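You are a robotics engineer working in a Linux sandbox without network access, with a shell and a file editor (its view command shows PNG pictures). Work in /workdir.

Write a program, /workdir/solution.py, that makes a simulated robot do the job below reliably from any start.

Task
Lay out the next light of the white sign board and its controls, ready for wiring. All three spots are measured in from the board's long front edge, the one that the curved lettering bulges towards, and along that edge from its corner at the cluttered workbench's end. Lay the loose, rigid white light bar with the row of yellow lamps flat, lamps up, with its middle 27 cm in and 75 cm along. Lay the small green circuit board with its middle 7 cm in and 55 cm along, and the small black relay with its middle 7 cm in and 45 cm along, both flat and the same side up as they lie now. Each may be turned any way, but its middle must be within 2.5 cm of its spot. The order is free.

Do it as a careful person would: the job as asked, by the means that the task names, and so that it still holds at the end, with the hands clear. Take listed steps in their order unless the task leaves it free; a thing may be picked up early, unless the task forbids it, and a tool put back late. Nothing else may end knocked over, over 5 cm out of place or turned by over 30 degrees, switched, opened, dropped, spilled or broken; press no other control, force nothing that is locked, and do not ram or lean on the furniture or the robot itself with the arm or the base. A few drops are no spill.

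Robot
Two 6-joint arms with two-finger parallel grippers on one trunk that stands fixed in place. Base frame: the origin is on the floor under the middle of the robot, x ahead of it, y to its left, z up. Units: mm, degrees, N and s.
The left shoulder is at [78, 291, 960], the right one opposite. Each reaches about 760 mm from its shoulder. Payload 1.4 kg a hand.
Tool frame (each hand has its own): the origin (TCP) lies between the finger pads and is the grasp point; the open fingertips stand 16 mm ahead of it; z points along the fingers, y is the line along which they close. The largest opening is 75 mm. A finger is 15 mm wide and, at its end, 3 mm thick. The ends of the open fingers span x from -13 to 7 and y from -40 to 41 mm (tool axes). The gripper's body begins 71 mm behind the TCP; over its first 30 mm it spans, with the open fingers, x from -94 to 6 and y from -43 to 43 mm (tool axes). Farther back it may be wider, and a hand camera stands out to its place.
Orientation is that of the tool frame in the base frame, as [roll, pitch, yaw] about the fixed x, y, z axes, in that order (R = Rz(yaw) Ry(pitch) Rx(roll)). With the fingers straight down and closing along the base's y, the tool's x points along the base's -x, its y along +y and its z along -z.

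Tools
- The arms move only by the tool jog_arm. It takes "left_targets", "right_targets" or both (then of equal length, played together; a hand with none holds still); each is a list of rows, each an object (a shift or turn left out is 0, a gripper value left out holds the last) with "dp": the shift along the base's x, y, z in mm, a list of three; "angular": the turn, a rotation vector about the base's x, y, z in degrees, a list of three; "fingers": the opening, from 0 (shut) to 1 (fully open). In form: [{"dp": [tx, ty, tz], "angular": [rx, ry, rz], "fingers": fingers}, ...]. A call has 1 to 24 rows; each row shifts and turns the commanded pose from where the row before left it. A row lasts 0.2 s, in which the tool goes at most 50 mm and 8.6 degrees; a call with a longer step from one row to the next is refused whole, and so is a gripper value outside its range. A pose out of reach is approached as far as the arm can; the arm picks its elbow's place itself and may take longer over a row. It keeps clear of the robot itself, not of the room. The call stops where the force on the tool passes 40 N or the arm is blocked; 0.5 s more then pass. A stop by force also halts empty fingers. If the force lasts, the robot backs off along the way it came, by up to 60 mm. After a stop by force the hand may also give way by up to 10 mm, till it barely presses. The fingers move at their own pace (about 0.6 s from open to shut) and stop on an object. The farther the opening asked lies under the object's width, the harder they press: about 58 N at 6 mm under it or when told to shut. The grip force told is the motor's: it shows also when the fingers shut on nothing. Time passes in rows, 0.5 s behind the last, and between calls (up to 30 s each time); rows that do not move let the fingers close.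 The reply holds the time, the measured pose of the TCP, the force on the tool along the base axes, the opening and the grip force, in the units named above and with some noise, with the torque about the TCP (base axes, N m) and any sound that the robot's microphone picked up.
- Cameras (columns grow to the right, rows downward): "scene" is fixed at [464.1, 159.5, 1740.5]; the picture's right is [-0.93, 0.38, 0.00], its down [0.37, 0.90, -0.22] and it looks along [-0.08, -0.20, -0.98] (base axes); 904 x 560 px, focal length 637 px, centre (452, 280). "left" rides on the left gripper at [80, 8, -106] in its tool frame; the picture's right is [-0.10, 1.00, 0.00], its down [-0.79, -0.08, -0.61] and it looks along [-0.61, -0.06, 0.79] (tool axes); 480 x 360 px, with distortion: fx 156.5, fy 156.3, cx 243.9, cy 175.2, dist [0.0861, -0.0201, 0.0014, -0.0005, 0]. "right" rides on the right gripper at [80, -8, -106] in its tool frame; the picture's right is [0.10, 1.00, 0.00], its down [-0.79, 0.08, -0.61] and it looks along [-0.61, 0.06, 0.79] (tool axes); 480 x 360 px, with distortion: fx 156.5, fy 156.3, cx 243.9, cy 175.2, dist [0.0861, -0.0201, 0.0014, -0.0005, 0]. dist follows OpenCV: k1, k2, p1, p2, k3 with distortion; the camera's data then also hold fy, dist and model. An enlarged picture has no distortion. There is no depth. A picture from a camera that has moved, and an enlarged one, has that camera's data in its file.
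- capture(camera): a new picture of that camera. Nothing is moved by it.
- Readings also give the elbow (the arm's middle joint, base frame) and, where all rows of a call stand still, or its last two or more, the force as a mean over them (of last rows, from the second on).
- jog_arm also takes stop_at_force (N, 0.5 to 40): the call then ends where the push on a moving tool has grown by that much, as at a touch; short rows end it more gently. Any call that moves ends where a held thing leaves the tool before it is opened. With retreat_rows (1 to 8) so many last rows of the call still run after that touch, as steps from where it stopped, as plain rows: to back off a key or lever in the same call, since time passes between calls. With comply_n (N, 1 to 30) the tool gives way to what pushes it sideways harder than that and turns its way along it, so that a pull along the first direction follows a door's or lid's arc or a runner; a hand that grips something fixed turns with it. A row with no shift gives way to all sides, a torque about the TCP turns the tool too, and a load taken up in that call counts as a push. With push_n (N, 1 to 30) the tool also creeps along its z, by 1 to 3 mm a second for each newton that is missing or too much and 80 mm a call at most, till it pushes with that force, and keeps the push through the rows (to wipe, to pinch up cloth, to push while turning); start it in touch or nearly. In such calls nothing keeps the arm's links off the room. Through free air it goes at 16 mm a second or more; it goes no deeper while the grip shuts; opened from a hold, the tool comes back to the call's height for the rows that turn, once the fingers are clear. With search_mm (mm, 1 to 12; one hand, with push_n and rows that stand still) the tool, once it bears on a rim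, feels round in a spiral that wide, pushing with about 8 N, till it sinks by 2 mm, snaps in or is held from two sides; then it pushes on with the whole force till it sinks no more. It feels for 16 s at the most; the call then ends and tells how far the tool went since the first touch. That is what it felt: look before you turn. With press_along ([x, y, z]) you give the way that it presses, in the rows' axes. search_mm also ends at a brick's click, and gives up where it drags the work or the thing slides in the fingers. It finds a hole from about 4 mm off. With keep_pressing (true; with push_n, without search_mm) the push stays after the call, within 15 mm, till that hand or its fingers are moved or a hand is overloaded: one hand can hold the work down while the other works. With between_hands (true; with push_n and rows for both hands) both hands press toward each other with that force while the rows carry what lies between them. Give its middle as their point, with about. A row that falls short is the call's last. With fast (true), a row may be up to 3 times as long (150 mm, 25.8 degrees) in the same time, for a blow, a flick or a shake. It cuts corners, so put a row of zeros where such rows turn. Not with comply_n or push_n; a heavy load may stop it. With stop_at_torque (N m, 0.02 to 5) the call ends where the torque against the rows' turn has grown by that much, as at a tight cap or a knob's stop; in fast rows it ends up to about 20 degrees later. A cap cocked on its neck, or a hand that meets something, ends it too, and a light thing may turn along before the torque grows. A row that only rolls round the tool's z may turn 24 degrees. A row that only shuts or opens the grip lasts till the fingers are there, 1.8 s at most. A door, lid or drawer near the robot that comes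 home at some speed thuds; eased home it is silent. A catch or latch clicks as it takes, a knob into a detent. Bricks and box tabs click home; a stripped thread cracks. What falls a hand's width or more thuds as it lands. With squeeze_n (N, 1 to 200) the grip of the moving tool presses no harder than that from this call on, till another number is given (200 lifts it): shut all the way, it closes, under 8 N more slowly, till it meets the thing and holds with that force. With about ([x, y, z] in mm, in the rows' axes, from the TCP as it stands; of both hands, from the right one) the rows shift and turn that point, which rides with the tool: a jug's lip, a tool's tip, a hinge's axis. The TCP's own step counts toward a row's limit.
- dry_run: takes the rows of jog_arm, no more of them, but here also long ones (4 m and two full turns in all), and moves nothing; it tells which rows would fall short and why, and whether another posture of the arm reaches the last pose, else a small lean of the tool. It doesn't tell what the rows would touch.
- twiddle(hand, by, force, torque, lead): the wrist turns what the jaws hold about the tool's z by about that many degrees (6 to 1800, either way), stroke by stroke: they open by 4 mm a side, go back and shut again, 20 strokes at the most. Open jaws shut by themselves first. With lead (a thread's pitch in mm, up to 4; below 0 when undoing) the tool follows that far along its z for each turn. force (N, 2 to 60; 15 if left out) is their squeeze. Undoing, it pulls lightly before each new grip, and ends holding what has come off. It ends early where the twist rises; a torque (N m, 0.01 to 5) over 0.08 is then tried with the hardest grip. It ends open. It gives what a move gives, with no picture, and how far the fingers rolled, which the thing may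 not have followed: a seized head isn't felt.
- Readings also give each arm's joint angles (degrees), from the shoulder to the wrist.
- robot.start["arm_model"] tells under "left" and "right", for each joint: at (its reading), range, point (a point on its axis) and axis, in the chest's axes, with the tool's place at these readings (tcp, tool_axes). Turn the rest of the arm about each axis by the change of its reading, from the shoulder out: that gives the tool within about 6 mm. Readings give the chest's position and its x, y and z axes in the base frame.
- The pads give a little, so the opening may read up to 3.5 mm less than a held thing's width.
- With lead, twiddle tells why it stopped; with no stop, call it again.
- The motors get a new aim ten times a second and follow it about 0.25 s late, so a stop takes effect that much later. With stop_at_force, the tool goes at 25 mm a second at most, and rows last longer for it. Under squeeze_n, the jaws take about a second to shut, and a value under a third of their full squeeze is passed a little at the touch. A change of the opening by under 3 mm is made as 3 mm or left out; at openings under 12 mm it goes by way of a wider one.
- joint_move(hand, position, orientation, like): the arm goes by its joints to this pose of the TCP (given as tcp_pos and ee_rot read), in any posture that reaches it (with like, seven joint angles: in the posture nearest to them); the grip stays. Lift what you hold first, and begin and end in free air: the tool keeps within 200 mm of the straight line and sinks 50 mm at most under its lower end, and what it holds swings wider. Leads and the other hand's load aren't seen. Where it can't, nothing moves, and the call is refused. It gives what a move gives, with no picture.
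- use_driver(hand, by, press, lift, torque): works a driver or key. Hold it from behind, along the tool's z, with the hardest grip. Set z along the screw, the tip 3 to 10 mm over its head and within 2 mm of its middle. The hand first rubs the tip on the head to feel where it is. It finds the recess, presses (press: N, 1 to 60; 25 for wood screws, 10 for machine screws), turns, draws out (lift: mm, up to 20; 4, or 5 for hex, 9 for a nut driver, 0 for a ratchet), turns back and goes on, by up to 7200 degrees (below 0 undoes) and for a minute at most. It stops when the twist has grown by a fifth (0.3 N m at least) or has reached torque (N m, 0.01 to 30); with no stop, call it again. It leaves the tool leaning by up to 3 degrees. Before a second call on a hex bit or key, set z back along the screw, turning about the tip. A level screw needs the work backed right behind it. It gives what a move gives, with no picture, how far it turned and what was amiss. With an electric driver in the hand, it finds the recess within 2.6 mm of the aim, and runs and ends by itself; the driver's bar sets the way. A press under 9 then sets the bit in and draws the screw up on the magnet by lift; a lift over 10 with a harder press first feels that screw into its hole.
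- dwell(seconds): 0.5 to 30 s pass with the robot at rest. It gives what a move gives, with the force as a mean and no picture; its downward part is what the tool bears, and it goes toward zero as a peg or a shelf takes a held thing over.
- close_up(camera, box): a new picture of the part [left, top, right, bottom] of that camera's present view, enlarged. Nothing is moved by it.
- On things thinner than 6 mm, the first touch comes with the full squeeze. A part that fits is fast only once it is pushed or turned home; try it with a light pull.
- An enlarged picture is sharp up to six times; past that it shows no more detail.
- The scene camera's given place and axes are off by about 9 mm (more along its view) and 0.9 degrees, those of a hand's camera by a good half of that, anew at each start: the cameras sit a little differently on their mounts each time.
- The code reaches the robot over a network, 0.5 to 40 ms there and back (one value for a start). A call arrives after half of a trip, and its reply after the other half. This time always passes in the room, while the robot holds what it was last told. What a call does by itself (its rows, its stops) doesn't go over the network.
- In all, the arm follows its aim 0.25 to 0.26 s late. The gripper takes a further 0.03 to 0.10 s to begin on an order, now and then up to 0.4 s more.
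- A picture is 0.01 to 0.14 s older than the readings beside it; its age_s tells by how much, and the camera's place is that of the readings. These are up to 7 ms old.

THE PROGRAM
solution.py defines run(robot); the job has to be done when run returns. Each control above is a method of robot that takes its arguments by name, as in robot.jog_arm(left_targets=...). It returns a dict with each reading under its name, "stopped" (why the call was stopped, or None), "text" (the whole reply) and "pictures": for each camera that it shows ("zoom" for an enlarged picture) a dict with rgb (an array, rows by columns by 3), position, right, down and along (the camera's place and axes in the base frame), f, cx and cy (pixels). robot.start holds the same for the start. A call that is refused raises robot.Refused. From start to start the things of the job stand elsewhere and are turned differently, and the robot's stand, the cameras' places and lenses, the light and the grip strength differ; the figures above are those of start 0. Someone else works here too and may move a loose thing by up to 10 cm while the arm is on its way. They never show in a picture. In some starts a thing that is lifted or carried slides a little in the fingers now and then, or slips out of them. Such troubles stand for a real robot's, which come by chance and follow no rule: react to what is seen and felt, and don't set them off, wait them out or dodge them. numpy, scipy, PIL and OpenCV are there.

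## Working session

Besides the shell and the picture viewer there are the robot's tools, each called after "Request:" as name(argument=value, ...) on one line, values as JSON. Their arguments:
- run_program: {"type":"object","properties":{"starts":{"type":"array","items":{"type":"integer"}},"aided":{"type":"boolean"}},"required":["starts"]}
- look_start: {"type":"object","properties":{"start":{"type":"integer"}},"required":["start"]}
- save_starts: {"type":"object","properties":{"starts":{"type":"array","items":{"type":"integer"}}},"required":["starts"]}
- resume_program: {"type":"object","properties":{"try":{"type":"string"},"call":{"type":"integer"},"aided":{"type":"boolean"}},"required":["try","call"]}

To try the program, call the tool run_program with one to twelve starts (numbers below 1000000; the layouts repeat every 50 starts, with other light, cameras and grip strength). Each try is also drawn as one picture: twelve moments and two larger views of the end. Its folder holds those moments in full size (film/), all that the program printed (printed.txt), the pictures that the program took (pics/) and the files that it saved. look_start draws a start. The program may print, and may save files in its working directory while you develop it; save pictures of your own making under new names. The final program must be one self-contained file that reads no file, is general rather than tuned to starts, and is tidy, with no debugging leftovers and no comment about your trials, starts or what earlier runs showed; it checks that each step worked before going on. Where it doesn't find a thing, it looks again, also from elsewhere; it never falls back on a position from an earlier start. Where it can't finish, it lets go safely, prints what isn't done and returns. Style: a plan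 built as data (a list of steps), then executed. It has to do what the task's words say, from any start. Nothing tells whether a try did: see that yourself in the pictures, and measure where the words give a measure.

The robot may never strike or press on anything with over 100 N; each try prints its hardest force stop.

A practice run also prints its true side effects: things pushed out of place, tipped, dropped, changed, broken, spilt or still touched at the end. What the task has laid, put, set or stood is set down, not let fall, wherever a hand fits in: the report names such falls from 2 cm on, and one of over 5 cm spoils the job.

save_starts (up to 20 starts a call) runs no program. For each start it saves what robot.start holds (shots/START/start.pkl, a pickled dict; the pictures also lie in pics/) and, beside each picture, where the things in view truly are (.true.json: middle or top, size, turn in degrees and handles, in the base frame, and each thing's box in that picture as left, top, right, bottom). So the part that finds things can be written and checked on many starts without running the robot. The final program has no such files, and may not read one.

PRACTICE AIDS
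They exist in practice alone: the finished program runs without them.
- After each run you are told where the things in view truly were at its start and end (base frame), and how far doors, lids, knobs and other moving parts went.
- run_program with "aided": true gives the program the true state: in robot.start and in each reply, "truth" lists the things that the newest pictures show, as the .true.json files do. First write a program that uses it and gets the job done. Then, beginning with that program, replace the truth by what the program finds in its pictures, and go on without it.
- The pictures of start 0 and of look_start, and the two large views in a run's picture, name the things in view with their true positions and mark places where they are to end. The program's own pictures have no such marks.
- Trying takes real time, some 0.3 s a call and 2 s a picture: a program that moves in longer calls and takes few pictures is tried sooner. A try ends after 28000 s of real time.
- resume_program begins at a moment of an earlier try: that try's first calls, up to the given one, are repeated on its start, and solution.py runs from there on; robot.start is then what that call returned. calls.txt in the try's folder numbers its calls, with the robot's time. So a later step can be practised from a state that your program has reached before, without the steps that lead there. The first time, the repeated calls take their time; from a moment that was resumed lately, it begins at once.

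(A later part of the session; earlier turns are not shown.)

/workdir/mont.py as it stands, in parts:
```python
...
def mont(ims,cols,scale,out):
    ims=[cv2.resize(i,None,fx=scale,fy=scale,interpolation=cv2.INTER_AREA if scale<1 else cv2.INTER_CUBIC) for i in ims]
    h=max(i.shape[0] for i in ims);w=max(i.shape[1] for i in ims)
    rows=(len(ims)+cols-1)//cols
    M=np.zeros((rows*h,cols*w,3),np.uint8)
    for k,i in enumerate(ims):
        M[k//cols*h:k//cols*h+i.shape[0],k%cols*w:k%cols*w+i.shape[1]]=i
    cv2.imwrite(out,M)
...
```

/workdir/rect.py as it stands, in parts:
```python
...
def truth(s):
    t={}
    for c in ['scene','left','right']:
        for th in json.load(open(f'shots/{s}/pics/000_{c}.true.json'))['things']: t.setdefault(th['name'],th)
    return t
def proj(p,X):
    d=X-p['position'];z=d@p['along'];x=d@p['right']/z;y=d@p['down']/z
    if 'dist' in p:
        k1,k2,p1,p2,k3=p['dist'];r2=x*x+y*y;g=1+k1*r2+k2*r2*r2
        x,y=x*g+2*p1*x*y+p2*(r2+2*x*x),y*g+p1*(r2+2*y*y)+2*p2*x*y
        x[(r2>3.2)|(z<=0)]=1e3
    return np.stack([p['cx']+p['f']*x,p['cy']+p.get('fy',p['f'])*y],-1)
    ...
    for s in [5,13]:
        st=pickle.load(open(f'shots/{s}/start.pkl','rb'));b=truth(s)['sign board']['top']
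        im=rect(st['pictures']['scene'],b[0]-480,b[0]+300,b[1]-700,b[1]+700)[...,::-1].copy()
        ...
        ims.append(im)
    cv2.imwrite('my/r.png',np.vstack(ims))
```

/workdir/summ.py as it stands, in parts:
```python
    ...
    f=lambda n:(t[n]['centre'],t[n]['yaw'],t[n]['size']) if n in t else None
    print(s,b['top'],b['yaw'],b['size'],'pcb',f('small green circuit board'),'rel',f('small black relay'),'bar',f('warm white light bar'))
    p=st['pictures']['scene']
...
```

View /workdir/my/a.png

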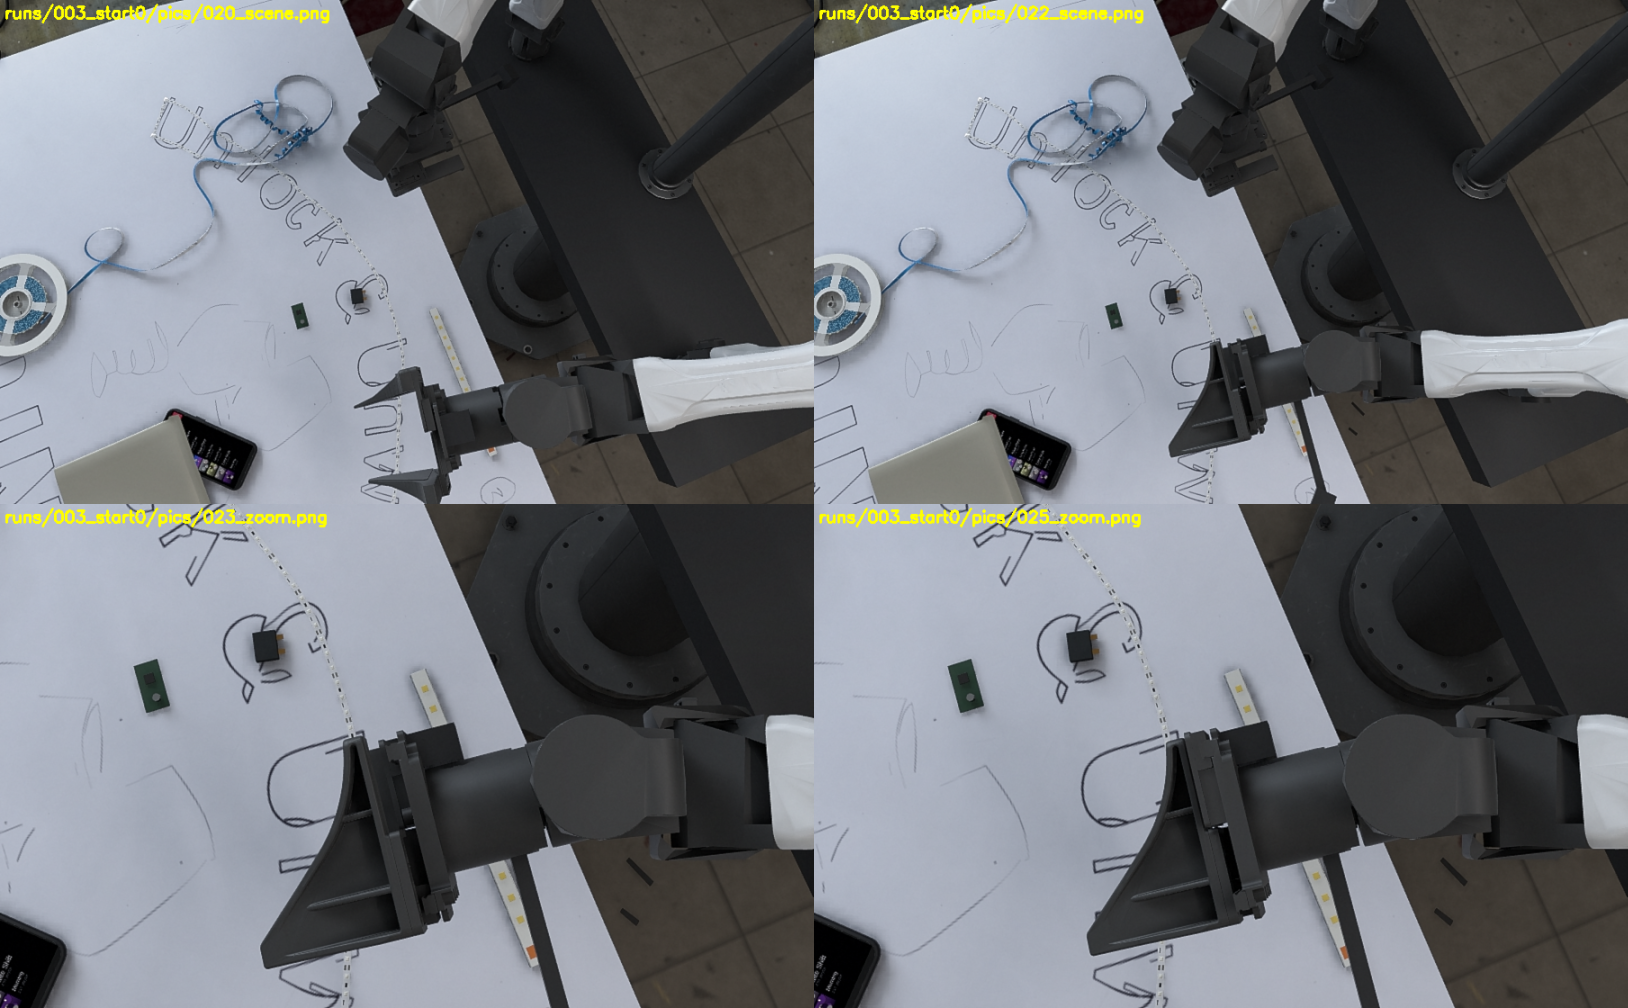

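View /workdir/my/b.png

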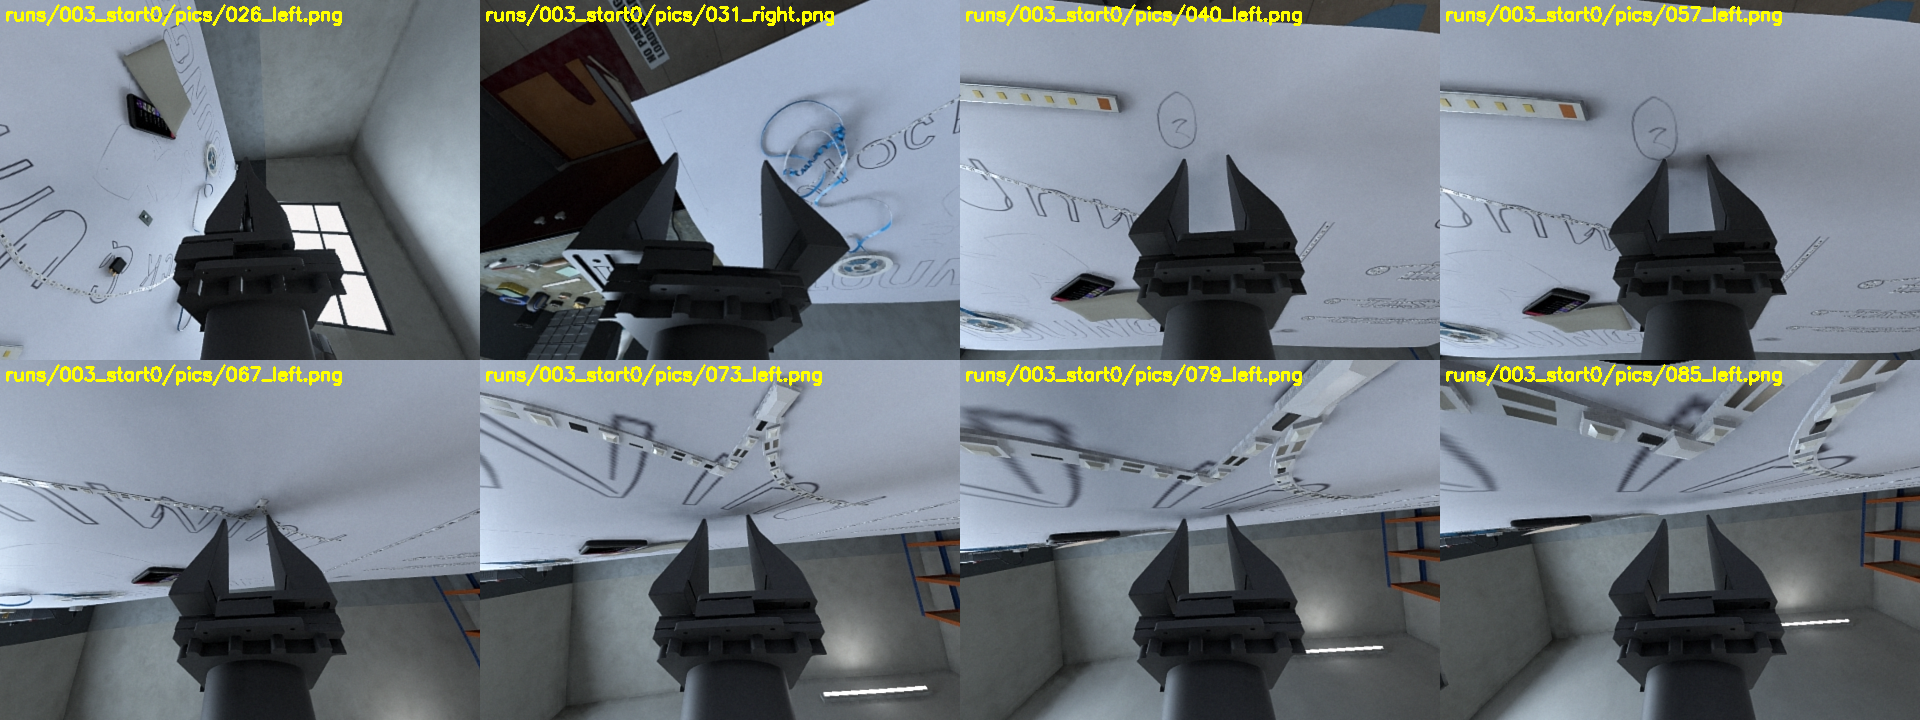

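View /workdir/my/c.png

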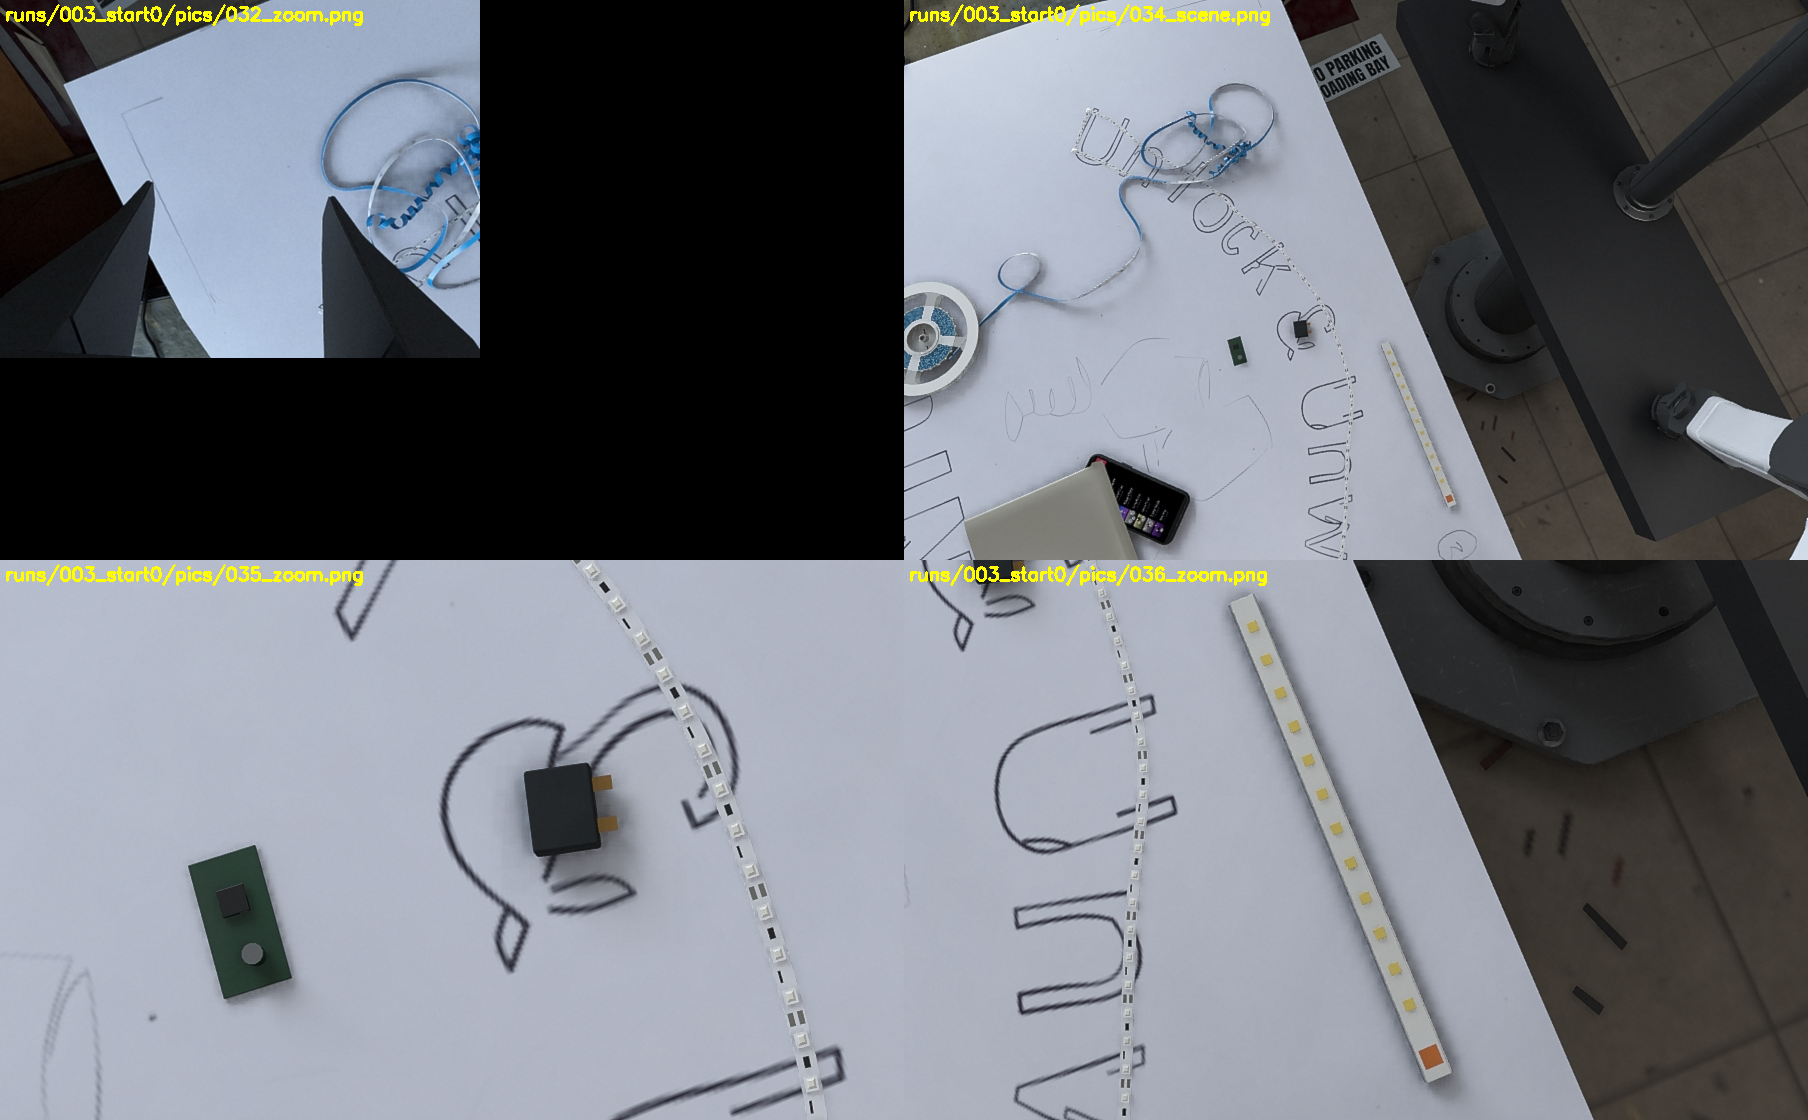

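```bash
cd /workdir; mkdir -p src; cat > src/a_vision.py <<'E'
import copy
from collections import namedtuple

import cv2
import numpy as np
from scipy.optimize import least_squares
from scipy.spatial.transform import Rotation


def turn(rotvec):
    """Rotation matrix of a rotation vector in degrees."""
    return cv2.Rodrigues(np.radians(np.asarray(rotvec, float)))[0]


def rotvec(matrix):
    return Rotation.from_matrix(matrix).as_rotvec(degrees=True)


def blur(image, sigma):
    return cv2.GaussianBlur(image, (0, 0), sigma)


def disc(size):
    return cv2.getStructuringElement(cv2.MORPH_ELLIPSE, (size, size))


def at_height(xy, z):
    xy = np.asarray(xy, float)
    return np.concatenate([xy, np.full(xy.shape[:-1] + (1,), float(z))], -1)


class View:
    """A picture with its camera: maps between pixels and the base frame."""

    def __init__(self, picture):
        self.rgb = np.asarray(picture["rgb"])
        self.height, self.width = self.rgb.shape[:2]
        self.place = np.array(picture["position"], float)
        axes = np.array([picture["right"], picture["down"], picture["along"]], float).T
        self.axes = Rotation.from_matrix(axes).as_matrix()
        self.focal = np.array([picture["f"], picture.get("fy", picture["f"])], float)
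        self.centre = np.array([picture["cx"], picture["cy"]], float) - 0.5
        self.dist = np.array(picture.get("dist", np.zeros(5)), float)

    def moved(self, delta):
        """The same picture, its camera shifted by delta[:3] and turned by delta[3:]."""
        other = copy.copy(self)
        other.place = self.place + delta[:3]
        other.axes = turn(delta[3:]) @ self.axes
        return other

    def distort(self, xy):
        if not self.dist.any():
            return xy
        k1, k2, p1, p2, k3 = self.dist
        x, y = xy[..., 0], xy[..., 1]
        r2 = np.minimum(x * x + y * y, 4.0)
        gain = 1 + r2 * (k1 + r2 * (k2 + r2 * k3))
        return np.stack([x * gain + 2 * p1 * x * y + p2 * (r2 + 2 * x * x),
                         y * gain + 2 * p2 * x * y + p1 * (r2 + 2 * y * y)], -1)

    def project(self, points):
        local = (np.asarray(points, float) - self.place) @ self.axes
        xy = np.clip(local[..., :2] / np.maximum(local[..., 2:], 1e-3), -20, 20)
        return self.distort(xy) * self.focal + self.centre

    def rays(self, pixels):
        seen = (np.asarray(pixels, float) - self.centre) / self.focal
        xy = seen
        for _ in range(6 if self.dist.any() else 0):
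            xy = xy + seen - self.distort(xy)
        return at_height(xy, 1) @ self.axes.T

    def on_plane(self, pixels, z):
        rays = self.rays(pixels)
        return self.place + rays * (z - self.place[2]) / np.minimum(rays[..., 2:], -1e-3)

    def sees(self, points, margin=0):
        uv = self.project(points)
        return ((uv >= margin) & (uv <= np.array([self.width, self.height]) - 1 - margin)).all(-1)

    def sample(self, image, points):
        uv = self.project(points).astype(np.float32)
        return cv2.remap(image, uv[..., 0], uv[..., 1], cv2.INTER_LINEAR)

    def pixel_grid(self, fine=1):
        u = (np.arange(self.width * fine) + 0.5) / fine - 0.5
        v = (np.arange(self.height * fine) + 0.5) / fine - 0.5
        return np.stack(np.meshgrid(u, v), -1)


def board_mask(view):
    """The large bright surface in a picture, with its thin marks but without dark things."""
    grey = blur(view.rgb.astype(np.float32).mean(2), 0.8)
    paper = cv2.morphologyEx(grey, cv2.MORPH_CLOSE, disc(7))
    level = cv2.threshold(paper.astype(np.uint8), 0, 255, cv2.THRESH_OTSU)[0]
    white = np.median(paper[paper > level])
    return (paper > 0.6 * white).astype(np.uint8)


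def ink_image(view):
    """Fine marks on the board as local contrast; zero on dark or coloured things."""
    rgb = blur(view.rgb.astype(np.float32), 0.6) + 4
    log = np.log(rgb)
    usable = board_mask(view)
    tint = blur(log[..., 2] - log[..., 0], 0.8)
    usable[np.abs(tint - np.median(tint[usable > 0])) > 0.22] = 0
    usable = cv2.erode(usable, disc(7)).astype(np.float32)
    grey = log.mean(2)
    ink = blur(grey * usable, 3.5) / np.maximum(blur(usable, 3.5), 1e-3) - grey
    return np.tanh(ink / 0.15) * usable, usable


Matches = namedtuple("Matches", "pixels ref_pixels weights")


def warp_ink(view, ref, z):
    """The reference picture's marks as the view would show them."""
    points = view.on_plane(view.pixel_grid(2), z)
    away = np.linalg.norm(points - view.place, axis=-1)
    steep = (view.place[2] - z) > 0.16 * away
    size = (view.width, view.height)
    ink = cv2.resize(ref.sample(ref.ink, points) * steep, size, interpolation=cv2.INTER_AREA)
    usable = cv2.resize(ref.sample(ref.usable, points) * steep, size, interpolation=cv2.INTER_AREA)
    return ink, usable


def patch_centres(ink, usable, half, count):
    """Well spread places with the strongest marks."""
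    size = (2 * half + 1,) * 2
    gx, gy = np.gradient(ink)
    strength = cv2.blur(gx * gx + gy * gy, (half + 1,) * 2) * (cv2.blur(usable, size) > 0.6)
    strength[:half + 1] = strength[-half - 1:] = strength[:, :half + 1] = strength[:, -half - 1:] = 0
    if strength.max() <= 0:
        return np.zeros((0, 2), int)
    centres = []
    while len(centres) < count:
        v, u = np.unravel_index(strength.argmax(), strength.shape)
        if strength[v, u] < 2e-4:
            break
        centres.append((u, v))
        cv2.circle(strength, (int(u), int(v)), half, 0, -1)
    return np.array(centres, int).reshape(-1, 2)


def correlate(image, template, centres, half, reach):
    """For each centre, how well the template's patch fits the image at every shift."""
    padded = np.pad(image, half + reach)
    side = 2 * (half + reach) + 1
    scores = []
    for u, v in centres:
        patch = template[v - half:v + half + 1, u - half:u + half + 1]
        window = padded[v:v + side, u:u + side]
        patch = patch - patch.mean()
        product = cv2.matchTemplate(window, patch, cv2.TM_CCORR)
        power = cv2.matchTemplate(window * window, np.ones_like(patch), cv2.TM_CCORR)
        scores.append(product / np.sqrt((np.maximum(power, 0) + 0.1) * ((patch ** 2).sum() + 1e-6)))
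    return np.array(scores)


def pose_jacobian(view, points):
    base = view.project(points)
    return np.stack([(view.moved(0.1 * e).project(points) - base) / 0.1 for e in np.eye(6)], -1)


def align_roughly(view, ref, z, spread):
    """The camera move, likely under the spread, that lays the most patches on their marks."""
    half, reach = 15, 36
    warped, usable = warp_ink(view, ref, z)
    warped = blur(warped, 1.3)
    centres = patch_centres(warped, usable, half, 90)
    if len(centres) < 6:
        return view
    scores = np.maximum(correlate(blur(view.ink, 1.3), warped, centres, half, reach), 0) ** 2
    side = 2 * reach + 1
    flat = scores.reshape(len(centres), -1)
    peaks = np.stack(np.unravel_index(flat.argmax(1), (side, side))[::-1], -1) - reach
    jac = pose_jacobian(view, view.on_plane(centres, z)) * spread
    rng = np.random.default_rng(0)
    odds = flat.max(1) ** 2 + 1e-6
    picks = rng.choice(len(centres), (1500, 3), p=odds / odds.sum())
    a, b = jac[picks].reshape(-1, 6, 6), peaks[picks].reshape(-1, 6, 1)
    at = a.transpose(0, 2, 1)
    moves = np.linalg.solve(at @ a + 2 * np.eye(6), at @ b)[..., 0]
    cells = np.clip(np.rint(np.einsum("kij,nj->nki", jac, moves)).astype(int) + reach, 0, side - 1)
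    total = scores[np.arange(len(centres)), cells[..., 1], cells[..., 0]].sum(1)
    return view.moved(moves[np.argmax(total - 0.1 * (moves ** 2).sum(1))] * spread)


def match_marks(view, ref, z, reach):
    """Pixels that show the same mark in both pictures, with weights across each mark."""
    half = 10
    warped, usable = warp_ink(view, ref, z)
    warped, seen = blur(warped * view.usable, 0.8), blur(view.ink * usable, 0.8)
    centres = patch_centres(warped, usable * view.usable, half, 140)
    gy, gx = np.gradient(warped)
    origins, pixels, weights = [], [], []
    for (u, v), score in zip(centres, correlate(seen, warped, centres, half, reach)):
        dv, du = np.array(np.unravel_index(score.argmax(), score.shape)) - reach
        if score.max() < 0.6 or max(abs(du), abs(dv)) == reach:
            continue
        window = np.s_[v - half:v + half + 1, u - half:u + half + 1]
        grad = np.stack([gx[window].ravel(), gy[window].ravel()], -1)
        tensor = grad.T @ grad
        patch = warped[window].ravel()
        found = np.array([u + du, v + dv], float)
        for _ in range(2):
            there = cv2.getRectSubPix(seen, (2 * half + 1,) * 2, tuple(found)).ravel()
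            there = (there - there.mean()) * patch.std() / (there.std() + 1e-6)
            found += np.linalg.solve(tensor + 0.03 * np.trace(tensor) * np.eye(2),
                                     grad.T @ (patch - patch.mean() - there))
        values, vectors = np.linalg.eigh(tensor)
        origins.append((u, v))
        pixels.append(found)
        weights.append(vectors.T * np.sqrt(np.maximum(values, 0) / values[1])[:, None] * score.max() ** 2)
    origins = np.array(origins, float).reshape(-1, 2)
    return Matches(np.array(pixels).reshape(-1, 2), ref.project(view.on_plane(origins, z)),
                   np.array(weights).reshape(-1, 2, 2))


def mismatch(view, ref, z, matches):
    """Weighted distances, in pixels, between the matched marks and their predictions."""
    off = view.project(ref.on_plane(matches.ref_pixels, z)) - matches.pixels
    return np.einsum("kij,kj->ki", matches.weights, off)


def soften(off, scale=0.4):
    """Residuals whose squares grow only slowly for false matches."""
    square = (off ** 2).sum(1, keepdims=True) / scale ** 2 + 1e-9
    return (off / scale * np.sqrt(np.log1p(square) / square)).ravel()


def register(view, ref, z, spread):
    """Correct a view's camera by the marks that it shares with the reference."""
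    fitted = align_roughly(view, ref, z, spread)
    delta = np.r_[fitted.place - view.place, rotvec(fitted.axes @ view.axes.T)]
    for reach, scale in ((7, 1.2), (4, 0.5), (3, 0.4)):
        matches = match_marks(view.moved(delta), ref, z, reach)
        if len(matches.pixels) < 5:
            return view, matches, 0
        delta = least_squares(
            lambda d: np.r_[soften(mismatch(view.moved(d), ref, z, matches), scale), d / spread],
            delta, x_scale=spread).x
    fitted = view.moved(delta)
    good = int((np.linalg.norm(mismatch(fitted, ref, z, matches), axis=1) < 0.6).sum())
    return fitted, matches, good
E
cat > t_reg.py <<'E'
import sys,time,pickle;sys.path.insert(0,'src')
from a_vision import *
np.set_printoptions(precision=1,suppress=True,linewidth=200)
def V(p):
    v=View(p);v.ink,v.usable=ink_image(v);return v
def overlay(v,ref,z=820):
    w,u=warp_ink(v,ref,z)
    im=(np.stack([v.ink,w,w],-1)*-200+200).clip(0,255)*(0.6+0.2*u+0.2*v.usable)[...,None]
    return im.astype(np.uint8)
if __name__=='__main__':
    from mont import mont
    ims=[]
    SP=np.array([15,15,12,3.5,3.5,3.5])
    for s in range(20):
        st=pickle.load(open(f'shots/{s}/start.pkl','rb'));ref=V(st['pictures']['scene'])
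        for h in ['left','right']:
            v=V(st['pictures'][h]);t=time.time();f,m,g=register(v,ref,820,SP)
            print(s,h,len(m.pixels),g,f.place-v.place,rotvec(f.axes@v.axes.T),round(time.time()-t,1))
            if s<3: ims.append(overlay(f,ref))
    L=pickle.load(open('runs/003_start0/log.pkl','rb'))
    ref=V([p for t,c,p,l in L if t=='clear'][0])
    for t,c,p,l in L:
        if c!='scene':
            v=V(p);f,m,g=register(v,ref,820,SP)
            print(t,c,len(m.pixels),g,f.place-v.place,rotvec(f.axes@v.axes.T))
            if t in('closed','corner','above','touch','lean30','lean45'): ims.append(overlay(f,ref))
    mont(ims,4,1,'my/a.png')
E
python3 t_reg.py
```

```text
0 left 46 40 [-4.5  7.4  5. ] [ 2.3  0.3 -1. ] 0.9
0 right 53 47 [ -4.4  15.5 -11.4] [-2.2 -1.7  1.4] 0.8
1 left 23 22 [-2.3 -7.9 -0.6] [-1.3  3.3  1. ] 0.8
1 right 29 25 [4.1 2.8 1.2] [-2.2 -0.1  2.9] 0.9
2 left 1 0 [0. 0. 0.] [0. 0. 0.] 0.4
2 right 46 43 [-1.2  6.7 -7. ] [ 1.  -2.3 -0.7] 0.8
3 left 25 25 [-6.7  0.9  0.2] [ 1.5 -1.2  2.9] 0.8
3 right 68 59 [-10.1  19.2 -18.3] [ 1.8 -5.5 -2.7] 0.8
4 left 63 57 [ 14.7   1.5 -12.4] [0.6 1.2 0.4] 0.8
4 right 58 49 [12.7 -5.9 -3.3] [-0.6  1.7  1.2] 0.8
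5 left 49 42 [ -5.4 -14.8  -3.9] [-1.6 -1.4  2.3] 0.8
5 right 41 39 [-2.1 -7.3  7.7] [ 0.2  0.5 -2.3] 0.8
6 left 51 49 [ 1.1  8.5 -1.6] [ 2.3  0.  -2.3] 0.8
6 right 18 18 [10.4  3.  -1.5] [-1.1 -1.6  0. ] 0.7
7 left 16 16 [ 1.5 -2.5 -1. ] [-1.  -0.4  1.4] 0.7
7 right 49 44 [-14.5   8.2  -0.5] [ 0.1 -1.7 -1.1] 0.8
8 left 53 50 [-23.4  10.    1.6] [-2.1 -3.4  3.5] 0.8
8 right 61 54 [-12.3  12.4  -1.1] [-0.7 -2.   3.4] 0.8
9 left 31 29 [-11.9   1.3   5.7] [ 2.3  1.8 -1. ] 0.8
9 right 19 16 [3.7 0.6 1.4] [-1.   0.9 -0.2] 0.8
10 left 58 55 [-7.6  1.6  1.8] [ 0.2 -3.1 -3.5] 0.8
10 right 75 65 [-0.6  9.9 -6.5] [ 0.5 -3.1 -2.6] 0.8
11 left 41 37 [ -1.  -11.6   0.4] [-1.1 -0.6  1.7] 0.8
11 right 32 31 [ 8.9 -8.6 -7.6] [-1.9 -1.7  1. ] 0.8
12 left 42 35 [15.1 -5.4 -1.8] [-2.2 -0.5 -0.9] 0.9
12 right 43 35 [-1.7 -5.3 11.9] [ 2.1 -1.5  0.8] 0.9
13 left 84 79 [-2.2 -8.7  3.6] [3.  2.4 3.6] 0.9
13 right 79 74 [-7.6 -1.9 -6.3] [ 2.1  0.8 -1.3] 0.9
14 left 46 41 [ -8.   -1.5 -10.2] [ 0.1 -1.1  0.7] 0.8
14 right 26 26 [ 9.8 11.8  8.9] [-3.8 -0.5 -1.2] 0.8
15 left 18 17 [-22.2  -0.    8.8] [-2.2  2.5 -5.9] 0.9
15 right 72 60 [-24.6 -15.6  -6.9] [-4.4 -1.1  3.1] 0.9
16 left 58 47 [-27.8   6.8  -4.5] [ 3.1 -2.3 -3.3] 0.9
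16 right 41 35 [-6.6 22.1 -4.4] [-1.6  0.6  0.4] 0.9
17 left 44 40 [-1.9 -0.2 -2.8] [-0.8  0.5 -0.1] 0.8
17 right 64 58 [ 5.1 -4.   2.7] [-2.7  1.6 -0.2] 0.9
18 left 42 36 [-15.3  -2.3  10.4] [-5.2  0.8 -0.7] 0.9
18 right 55 48 [  0.  -26.6   1.5] [-2.2  2.4 -3.3] 0.9
19 left 42 41 [-16.9 -11.8  -4.5] [0.5 0.6 3.2] 0.9
19 right 8 8 [-6.9 -4.8  5.2] [-2.6 -1.   1.4] 0.8
closed left 120 117 [-11.    9.9  -3.5] [1.9 0.8 0.8]
corner right 90 81 [ -2.2  18.7 -10. ] [-1.   1.2  1. ]
cornerz right 59 41 [ -3.6  22.1 -10. ] [-1.6  0.8  1.2]
above left 113 91 [-5.5  6.7  8.6] [ 1.1  1.1 -1.2]
touch left 109 86 [-7.9  6.3  9. ] [ 1.1  0.8 -1.1]
lean30 left 78 77 [-10.8   5.7   3.4] [ 1.4  1.1 -0.4]
lean45 left 39 34 [-5.3  4.1 -3.4] [-1.8  1.7 -0.8]
lean52 left 4 0 [0. 0. 0.] [0. 0. 0.]
lean60 left 4 0 [0. 0. 0.] [0. 0. 0.]
```

View /workdir/my/a.png

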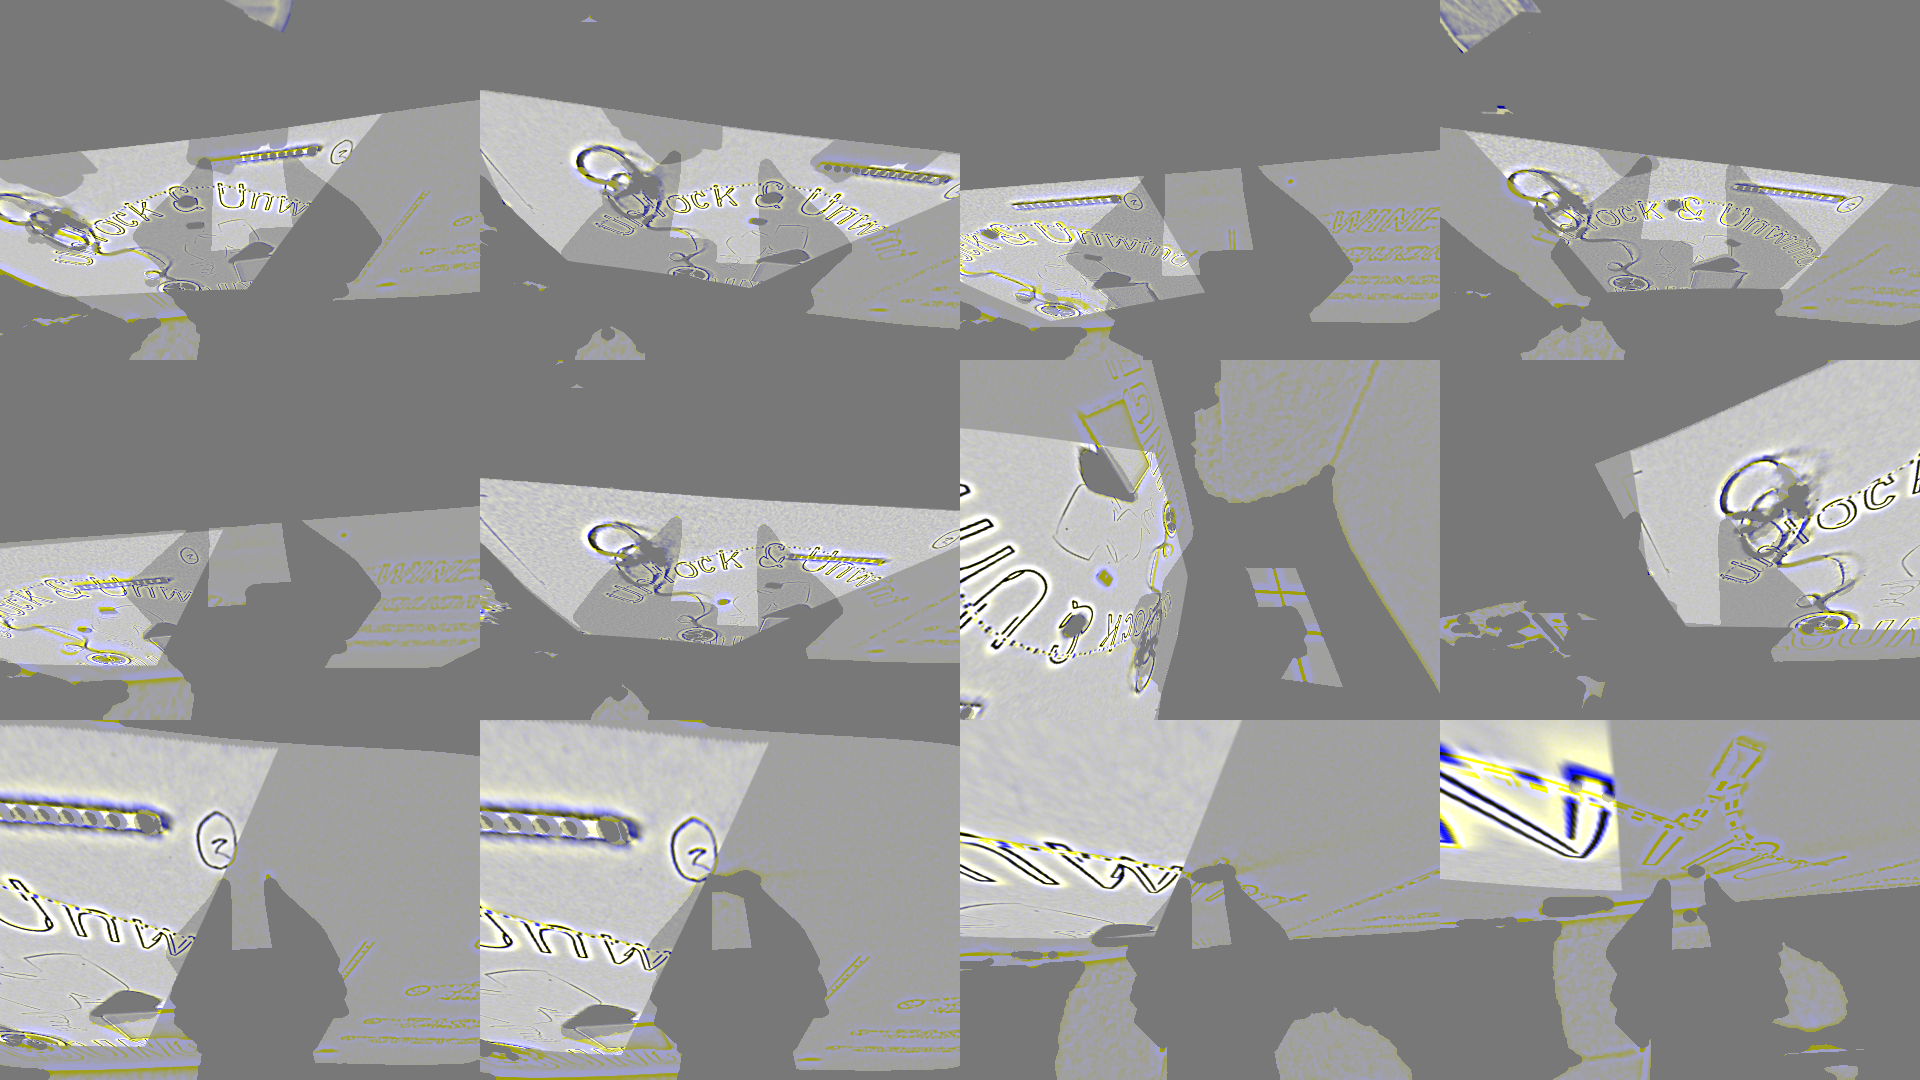

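```bash
cd /workdir; cat > truemap.py <<'E'
# offline only: true scene camera poses for the saved starts, in the frame of a board whose top is at (740,0)
import sys,pickle,json;sys.path.insert(0,'src')
from a_vision import *
from t_reg import V
from rect import truth
from scipy.sparse import lil_matrix
np.set_printoptions(precision=1,suppress=True,linewidth=200)
N=20;vs=[];pts=[]
for s in range(N):
    st=pickle.load(open(f'shots/{s}/start.pkl','rb'));v=V(st['pictures']['scene'])
    off=np.array([740,0,820])-truth(s)['sign board']['top'];v=v.moved(np.r_[off,0,0,0]);vs.append(v)
    P=[]
    for t in json.load(open(f'shots/{s}/pics/000_scene.true.json'))['things']:
        if t['name'] in('small green circuit board','small black relay','warm white light bar') and 'box' in t:
            b=t['box'];sz=np.array(t['size'])/2
            C=np.array([[i,j,k] for i in(-1,1) for j in (-1,1) for k in(-1,1)])*sz@turn([0,0,t['yaw']]).T+t['centre']+off
            P.append((C,np.array(b,float)))
    pts.append(P)
SP=np.array([10,10,15,1,1,1.])
M=[]
for i in range(N):
    for j in [(i+1)%N,(i+4)%N,(i+9)%N]:
        f,m,g=register(vs[i],vs[j],820,SP*1.5)
        if g>25: M.append((i,j,m))
print(len(M))
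def res(x):
    w=[v.moved(d) for v,d in zip(vs,x[:6*N].reshape(N,6))];out=[]
    for i,j,m in M: out.append(soften(mismatch(w[i],w[j],820,m),0.3))
    for v,P in zip(w,pts):
        for C,b in P:
            uv=v.project(C);bb=np.r_[uv.min(0),uv.max(0)]
            out.append(((bb[:2]+bb[2:])/2-(b[:2]+b[2:])/2+x[-1])/0.4)
    out.append((x[:6*N].reshape(N,6)/SP).ravel())
    return np.concatenate(out)
r=least_squares(res,np.zeros(6*N+1),x_scale=np.r_[np.tile(SP,N),1],max_nfev=40)
D=r.x[:6*N].reshape(N,6);print(D,'\n',D.mean(0),D.std(0),r.x[-1]);print('pt res',r.fun[-6*N-120:-6*N].std()*0.4)
w=[v.moved(d) for v,d in zip(vs,D)]
xs=np.arange(1100,250,-1.);ys=np.arange(800,-750,-1.)
G=at_height(np.stack(np.meshgrid(xs,ys,indexing='ij'),-1),820)
st=[];ink=[]
for v in w:
    g=v.rgb.astype(np.float32).mean(2);g=g/np.median(g[v.usable>0])
    a=v.sample(g,G);a[~v.sees(G,2)]=np.nan;st.append(a)
Mp=np.nan_to_num(np.nanmedian(np.array(st),0))
img=np.repeat((Mp*180).clip(0,255).astype(np.uint8)[...,None],3,2)
# as an almost orthographic camera
Hh=1e5
pic=dict(rgb=img,position=[1100-(850-1)/2,800-(1550-1)/2,820+Hh],right=[0,-1,0],down=[-1,0,0],along=[0,0,-1],f=Hh,cx=1550/2,cy=850/2)
pickle.dump(pic,open('my/truemap.pkl','wb'));pickle.dump(D,open('my/truecams.pkl','wb'))
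cv2.imwrite('my/r.png',img)
for y in [-580,-400,-200,0,200,400,600]:
    col=Mp[:,int(800-y)];k=np.where(col[600:]>0.6)[0].max()+600;print('y',y,'edge x',1100-k-(col[k]-.6)/(col[k]-col[k+1]))
for x in [335,350,400,500,600,700,800]:
    row=Mp[int(1100-x)];k=np.where(row>0.6)[0].max();print('x',x,'edge y',800-k-.5)
E
timeout 550 python3 truemap.py 2>&1 | tail -45
```

```text
/workdir/truemap.py:44: RuntimeWarning: All-NaN slice encountered
  Mp=np.nan_to_num(np.nanmedian(np.array(st),0))
60
[[  -1.3    5.7    1.    -0.9   -0.4    0.3]
 [   0.8    0.5    3.8    0.3   -0.1   -1.6]
 [  -1.     6.1    8.8   -0.2   -0.1   -0. ]
 [ -11.8    8.7   -6.5   -0.7   -0.6    0.2]
 [   3.3    4.6   10.2    0.1    0.3    0.3]
 [  -5.2    6.5  -10.6    0.3    0.3   -0.1]
 [   8.     8.1    8.2   -0.9    0.4    0.8]
 [   2.4    5.9    4.4   -0.3   -0.1    0.3]
 [   3.3   -4.7   -0.2   -0.6   -0.4    0. ]
 [ 168.5 -299.2 -162.    21.6   13.2   -5.3]
 [   0.6    3.8    4.    -0.1    0.     0.2]
 [  10.1   -7.    10.8    0.5    0.6   -0.9]
 [  -8.     3.6   -9.7    0.     0.3   -0.2]
 [   4.7    5.6   -6.4    0.2   -0.1    0.3]
 [   1.3    1.5  -15.3    0.1    0.8    0.3]
 [  13.2   15.6    9.5    0.1   -0.7    0.3]
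 [   6.2   -8.1   -7.5    0.2   -0.3    0.7]
 [  -1.8    2.7   -2.6    0.4    0.2    0.4]
 [   1.8   14.3   -0.8    0.1   -0.1   -0.2]
 [  14.     9.6    7.8   -0.    -0.1   -0.3]] 
 [ 10.5 -10.8  -7.7   1.    0.6  -0.2] [36.8 66.4 36.2  4.7  2.9  1.3] 1.0668789373825636
pt res 1.492212645781403
y -580 edge x 326.8705153167248
y -400 edge x 327.4614804983139
y -200 edge x 344.2889314889908
y 0 edge x 327.7134744822979
y 200 edge x 328.24612563848495
y 400 edge x 328.00400710105896
y 600 edge x 328.0514178276062
x 335 edge y -610.5
x 350 edge y -612.5
x 400 edge y -619.5
x 500 edge y -634.5
x 600 edge y -646.5
x 700 edge y -738.5
x 800 edge y -655.5
```

```bash
cd /workdir; python3 - <<'E'
s=open('truemap.py').read()
s=s.replace("if g>25: M.append((i,j,m))","d=np.r_[f.place-vs[i].place,rotvec(f.axes@vs[i].axes.T)]\n        if 9 in (i,j) or g<40: print(i,j,g,len(m.pixels),d)\n        if g>25: M.append((i,j,m));D0.setdefault(i,[]).append(d)")
s=s.replace("M=[]\n","M=[];D0={}\n")
s=s.replace("out.append(((bb[:2]+bb[2:])/2-(b[:2]+b[2:])/2+x[-1])/0.4)","out.append(soften(((bb[:2]+bb[2:])/2-(b[:2]+b[2:])/2+x[-1])[None],0.6))")
s=s.replace("r=least_squares(res,np.zeros(6*N+1)","r=least_squares(res,np.r_[np.concatenate([np.median(D0[i],0) for i in range(N)]),0.5]")
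s=s.replace("print(D,'\\n',D.mean(0)","print(D[9],D[0],'\\n',D.mean(0)")
open('truemap.py','w').write(s)
E
timeout 550 python3 truemap.py 2>&1 | tail -32
```

```text
/workdir/truemap.py:46: RuntimeWarning: All-NaN slice encountered
  Mp=np.nan_to_num(np.nanmedian(np.array(st),0))
0 9 132 133 [-10.9   3.7  11.8  -1.1  -0.4   1.4]
5 9 125 126 [-16.9  10.3  -1.    0.1   0.3   1. ]
8 9 128 128 [-1.  -4.4 11.8 -0.8 -0.4  1.2]
9 10 132 135 [  1.8   3.3 -17.9   0.3  -0.   -1.3]
9 13 135 135 [-2.2 -3.1 -6.9  0.1  0.1 -1.5]
9 18 140 140 [ -0.4 -12.1  -9.6   0.1  -0.1  -0.9]
60
[ 2.5  2.9 -9.1  0.2 -0.  -1.1] [-1.7  5.5  3.7 -0.9 -0.4  0.3] 
 [ 1.8  4.2  2.8 -0.1 -0.   0. ] [6.4 6.  8.1 0.4 0.4 0.6] 0.6523810371123823
pt res 0.2903720817465007
y -580 edge x 326.72503727674484
y -400 edge x 326.84709344804287
y -200 edge x 344.36138117313385
y 0 edge x 327.3322544693947
y 200 edge x 327.54693937301636
y 400 edge x 327.27788585424423
y 600 edge x 327.18620014190674
x 335 edge y -614.5
x 350 edge y -616.5
x 400 edge y -623.5
x 500 edge y -638.5
x 600 edge y -650.5
x 700 edge y -742.5
x 800 edge y -659.5
```

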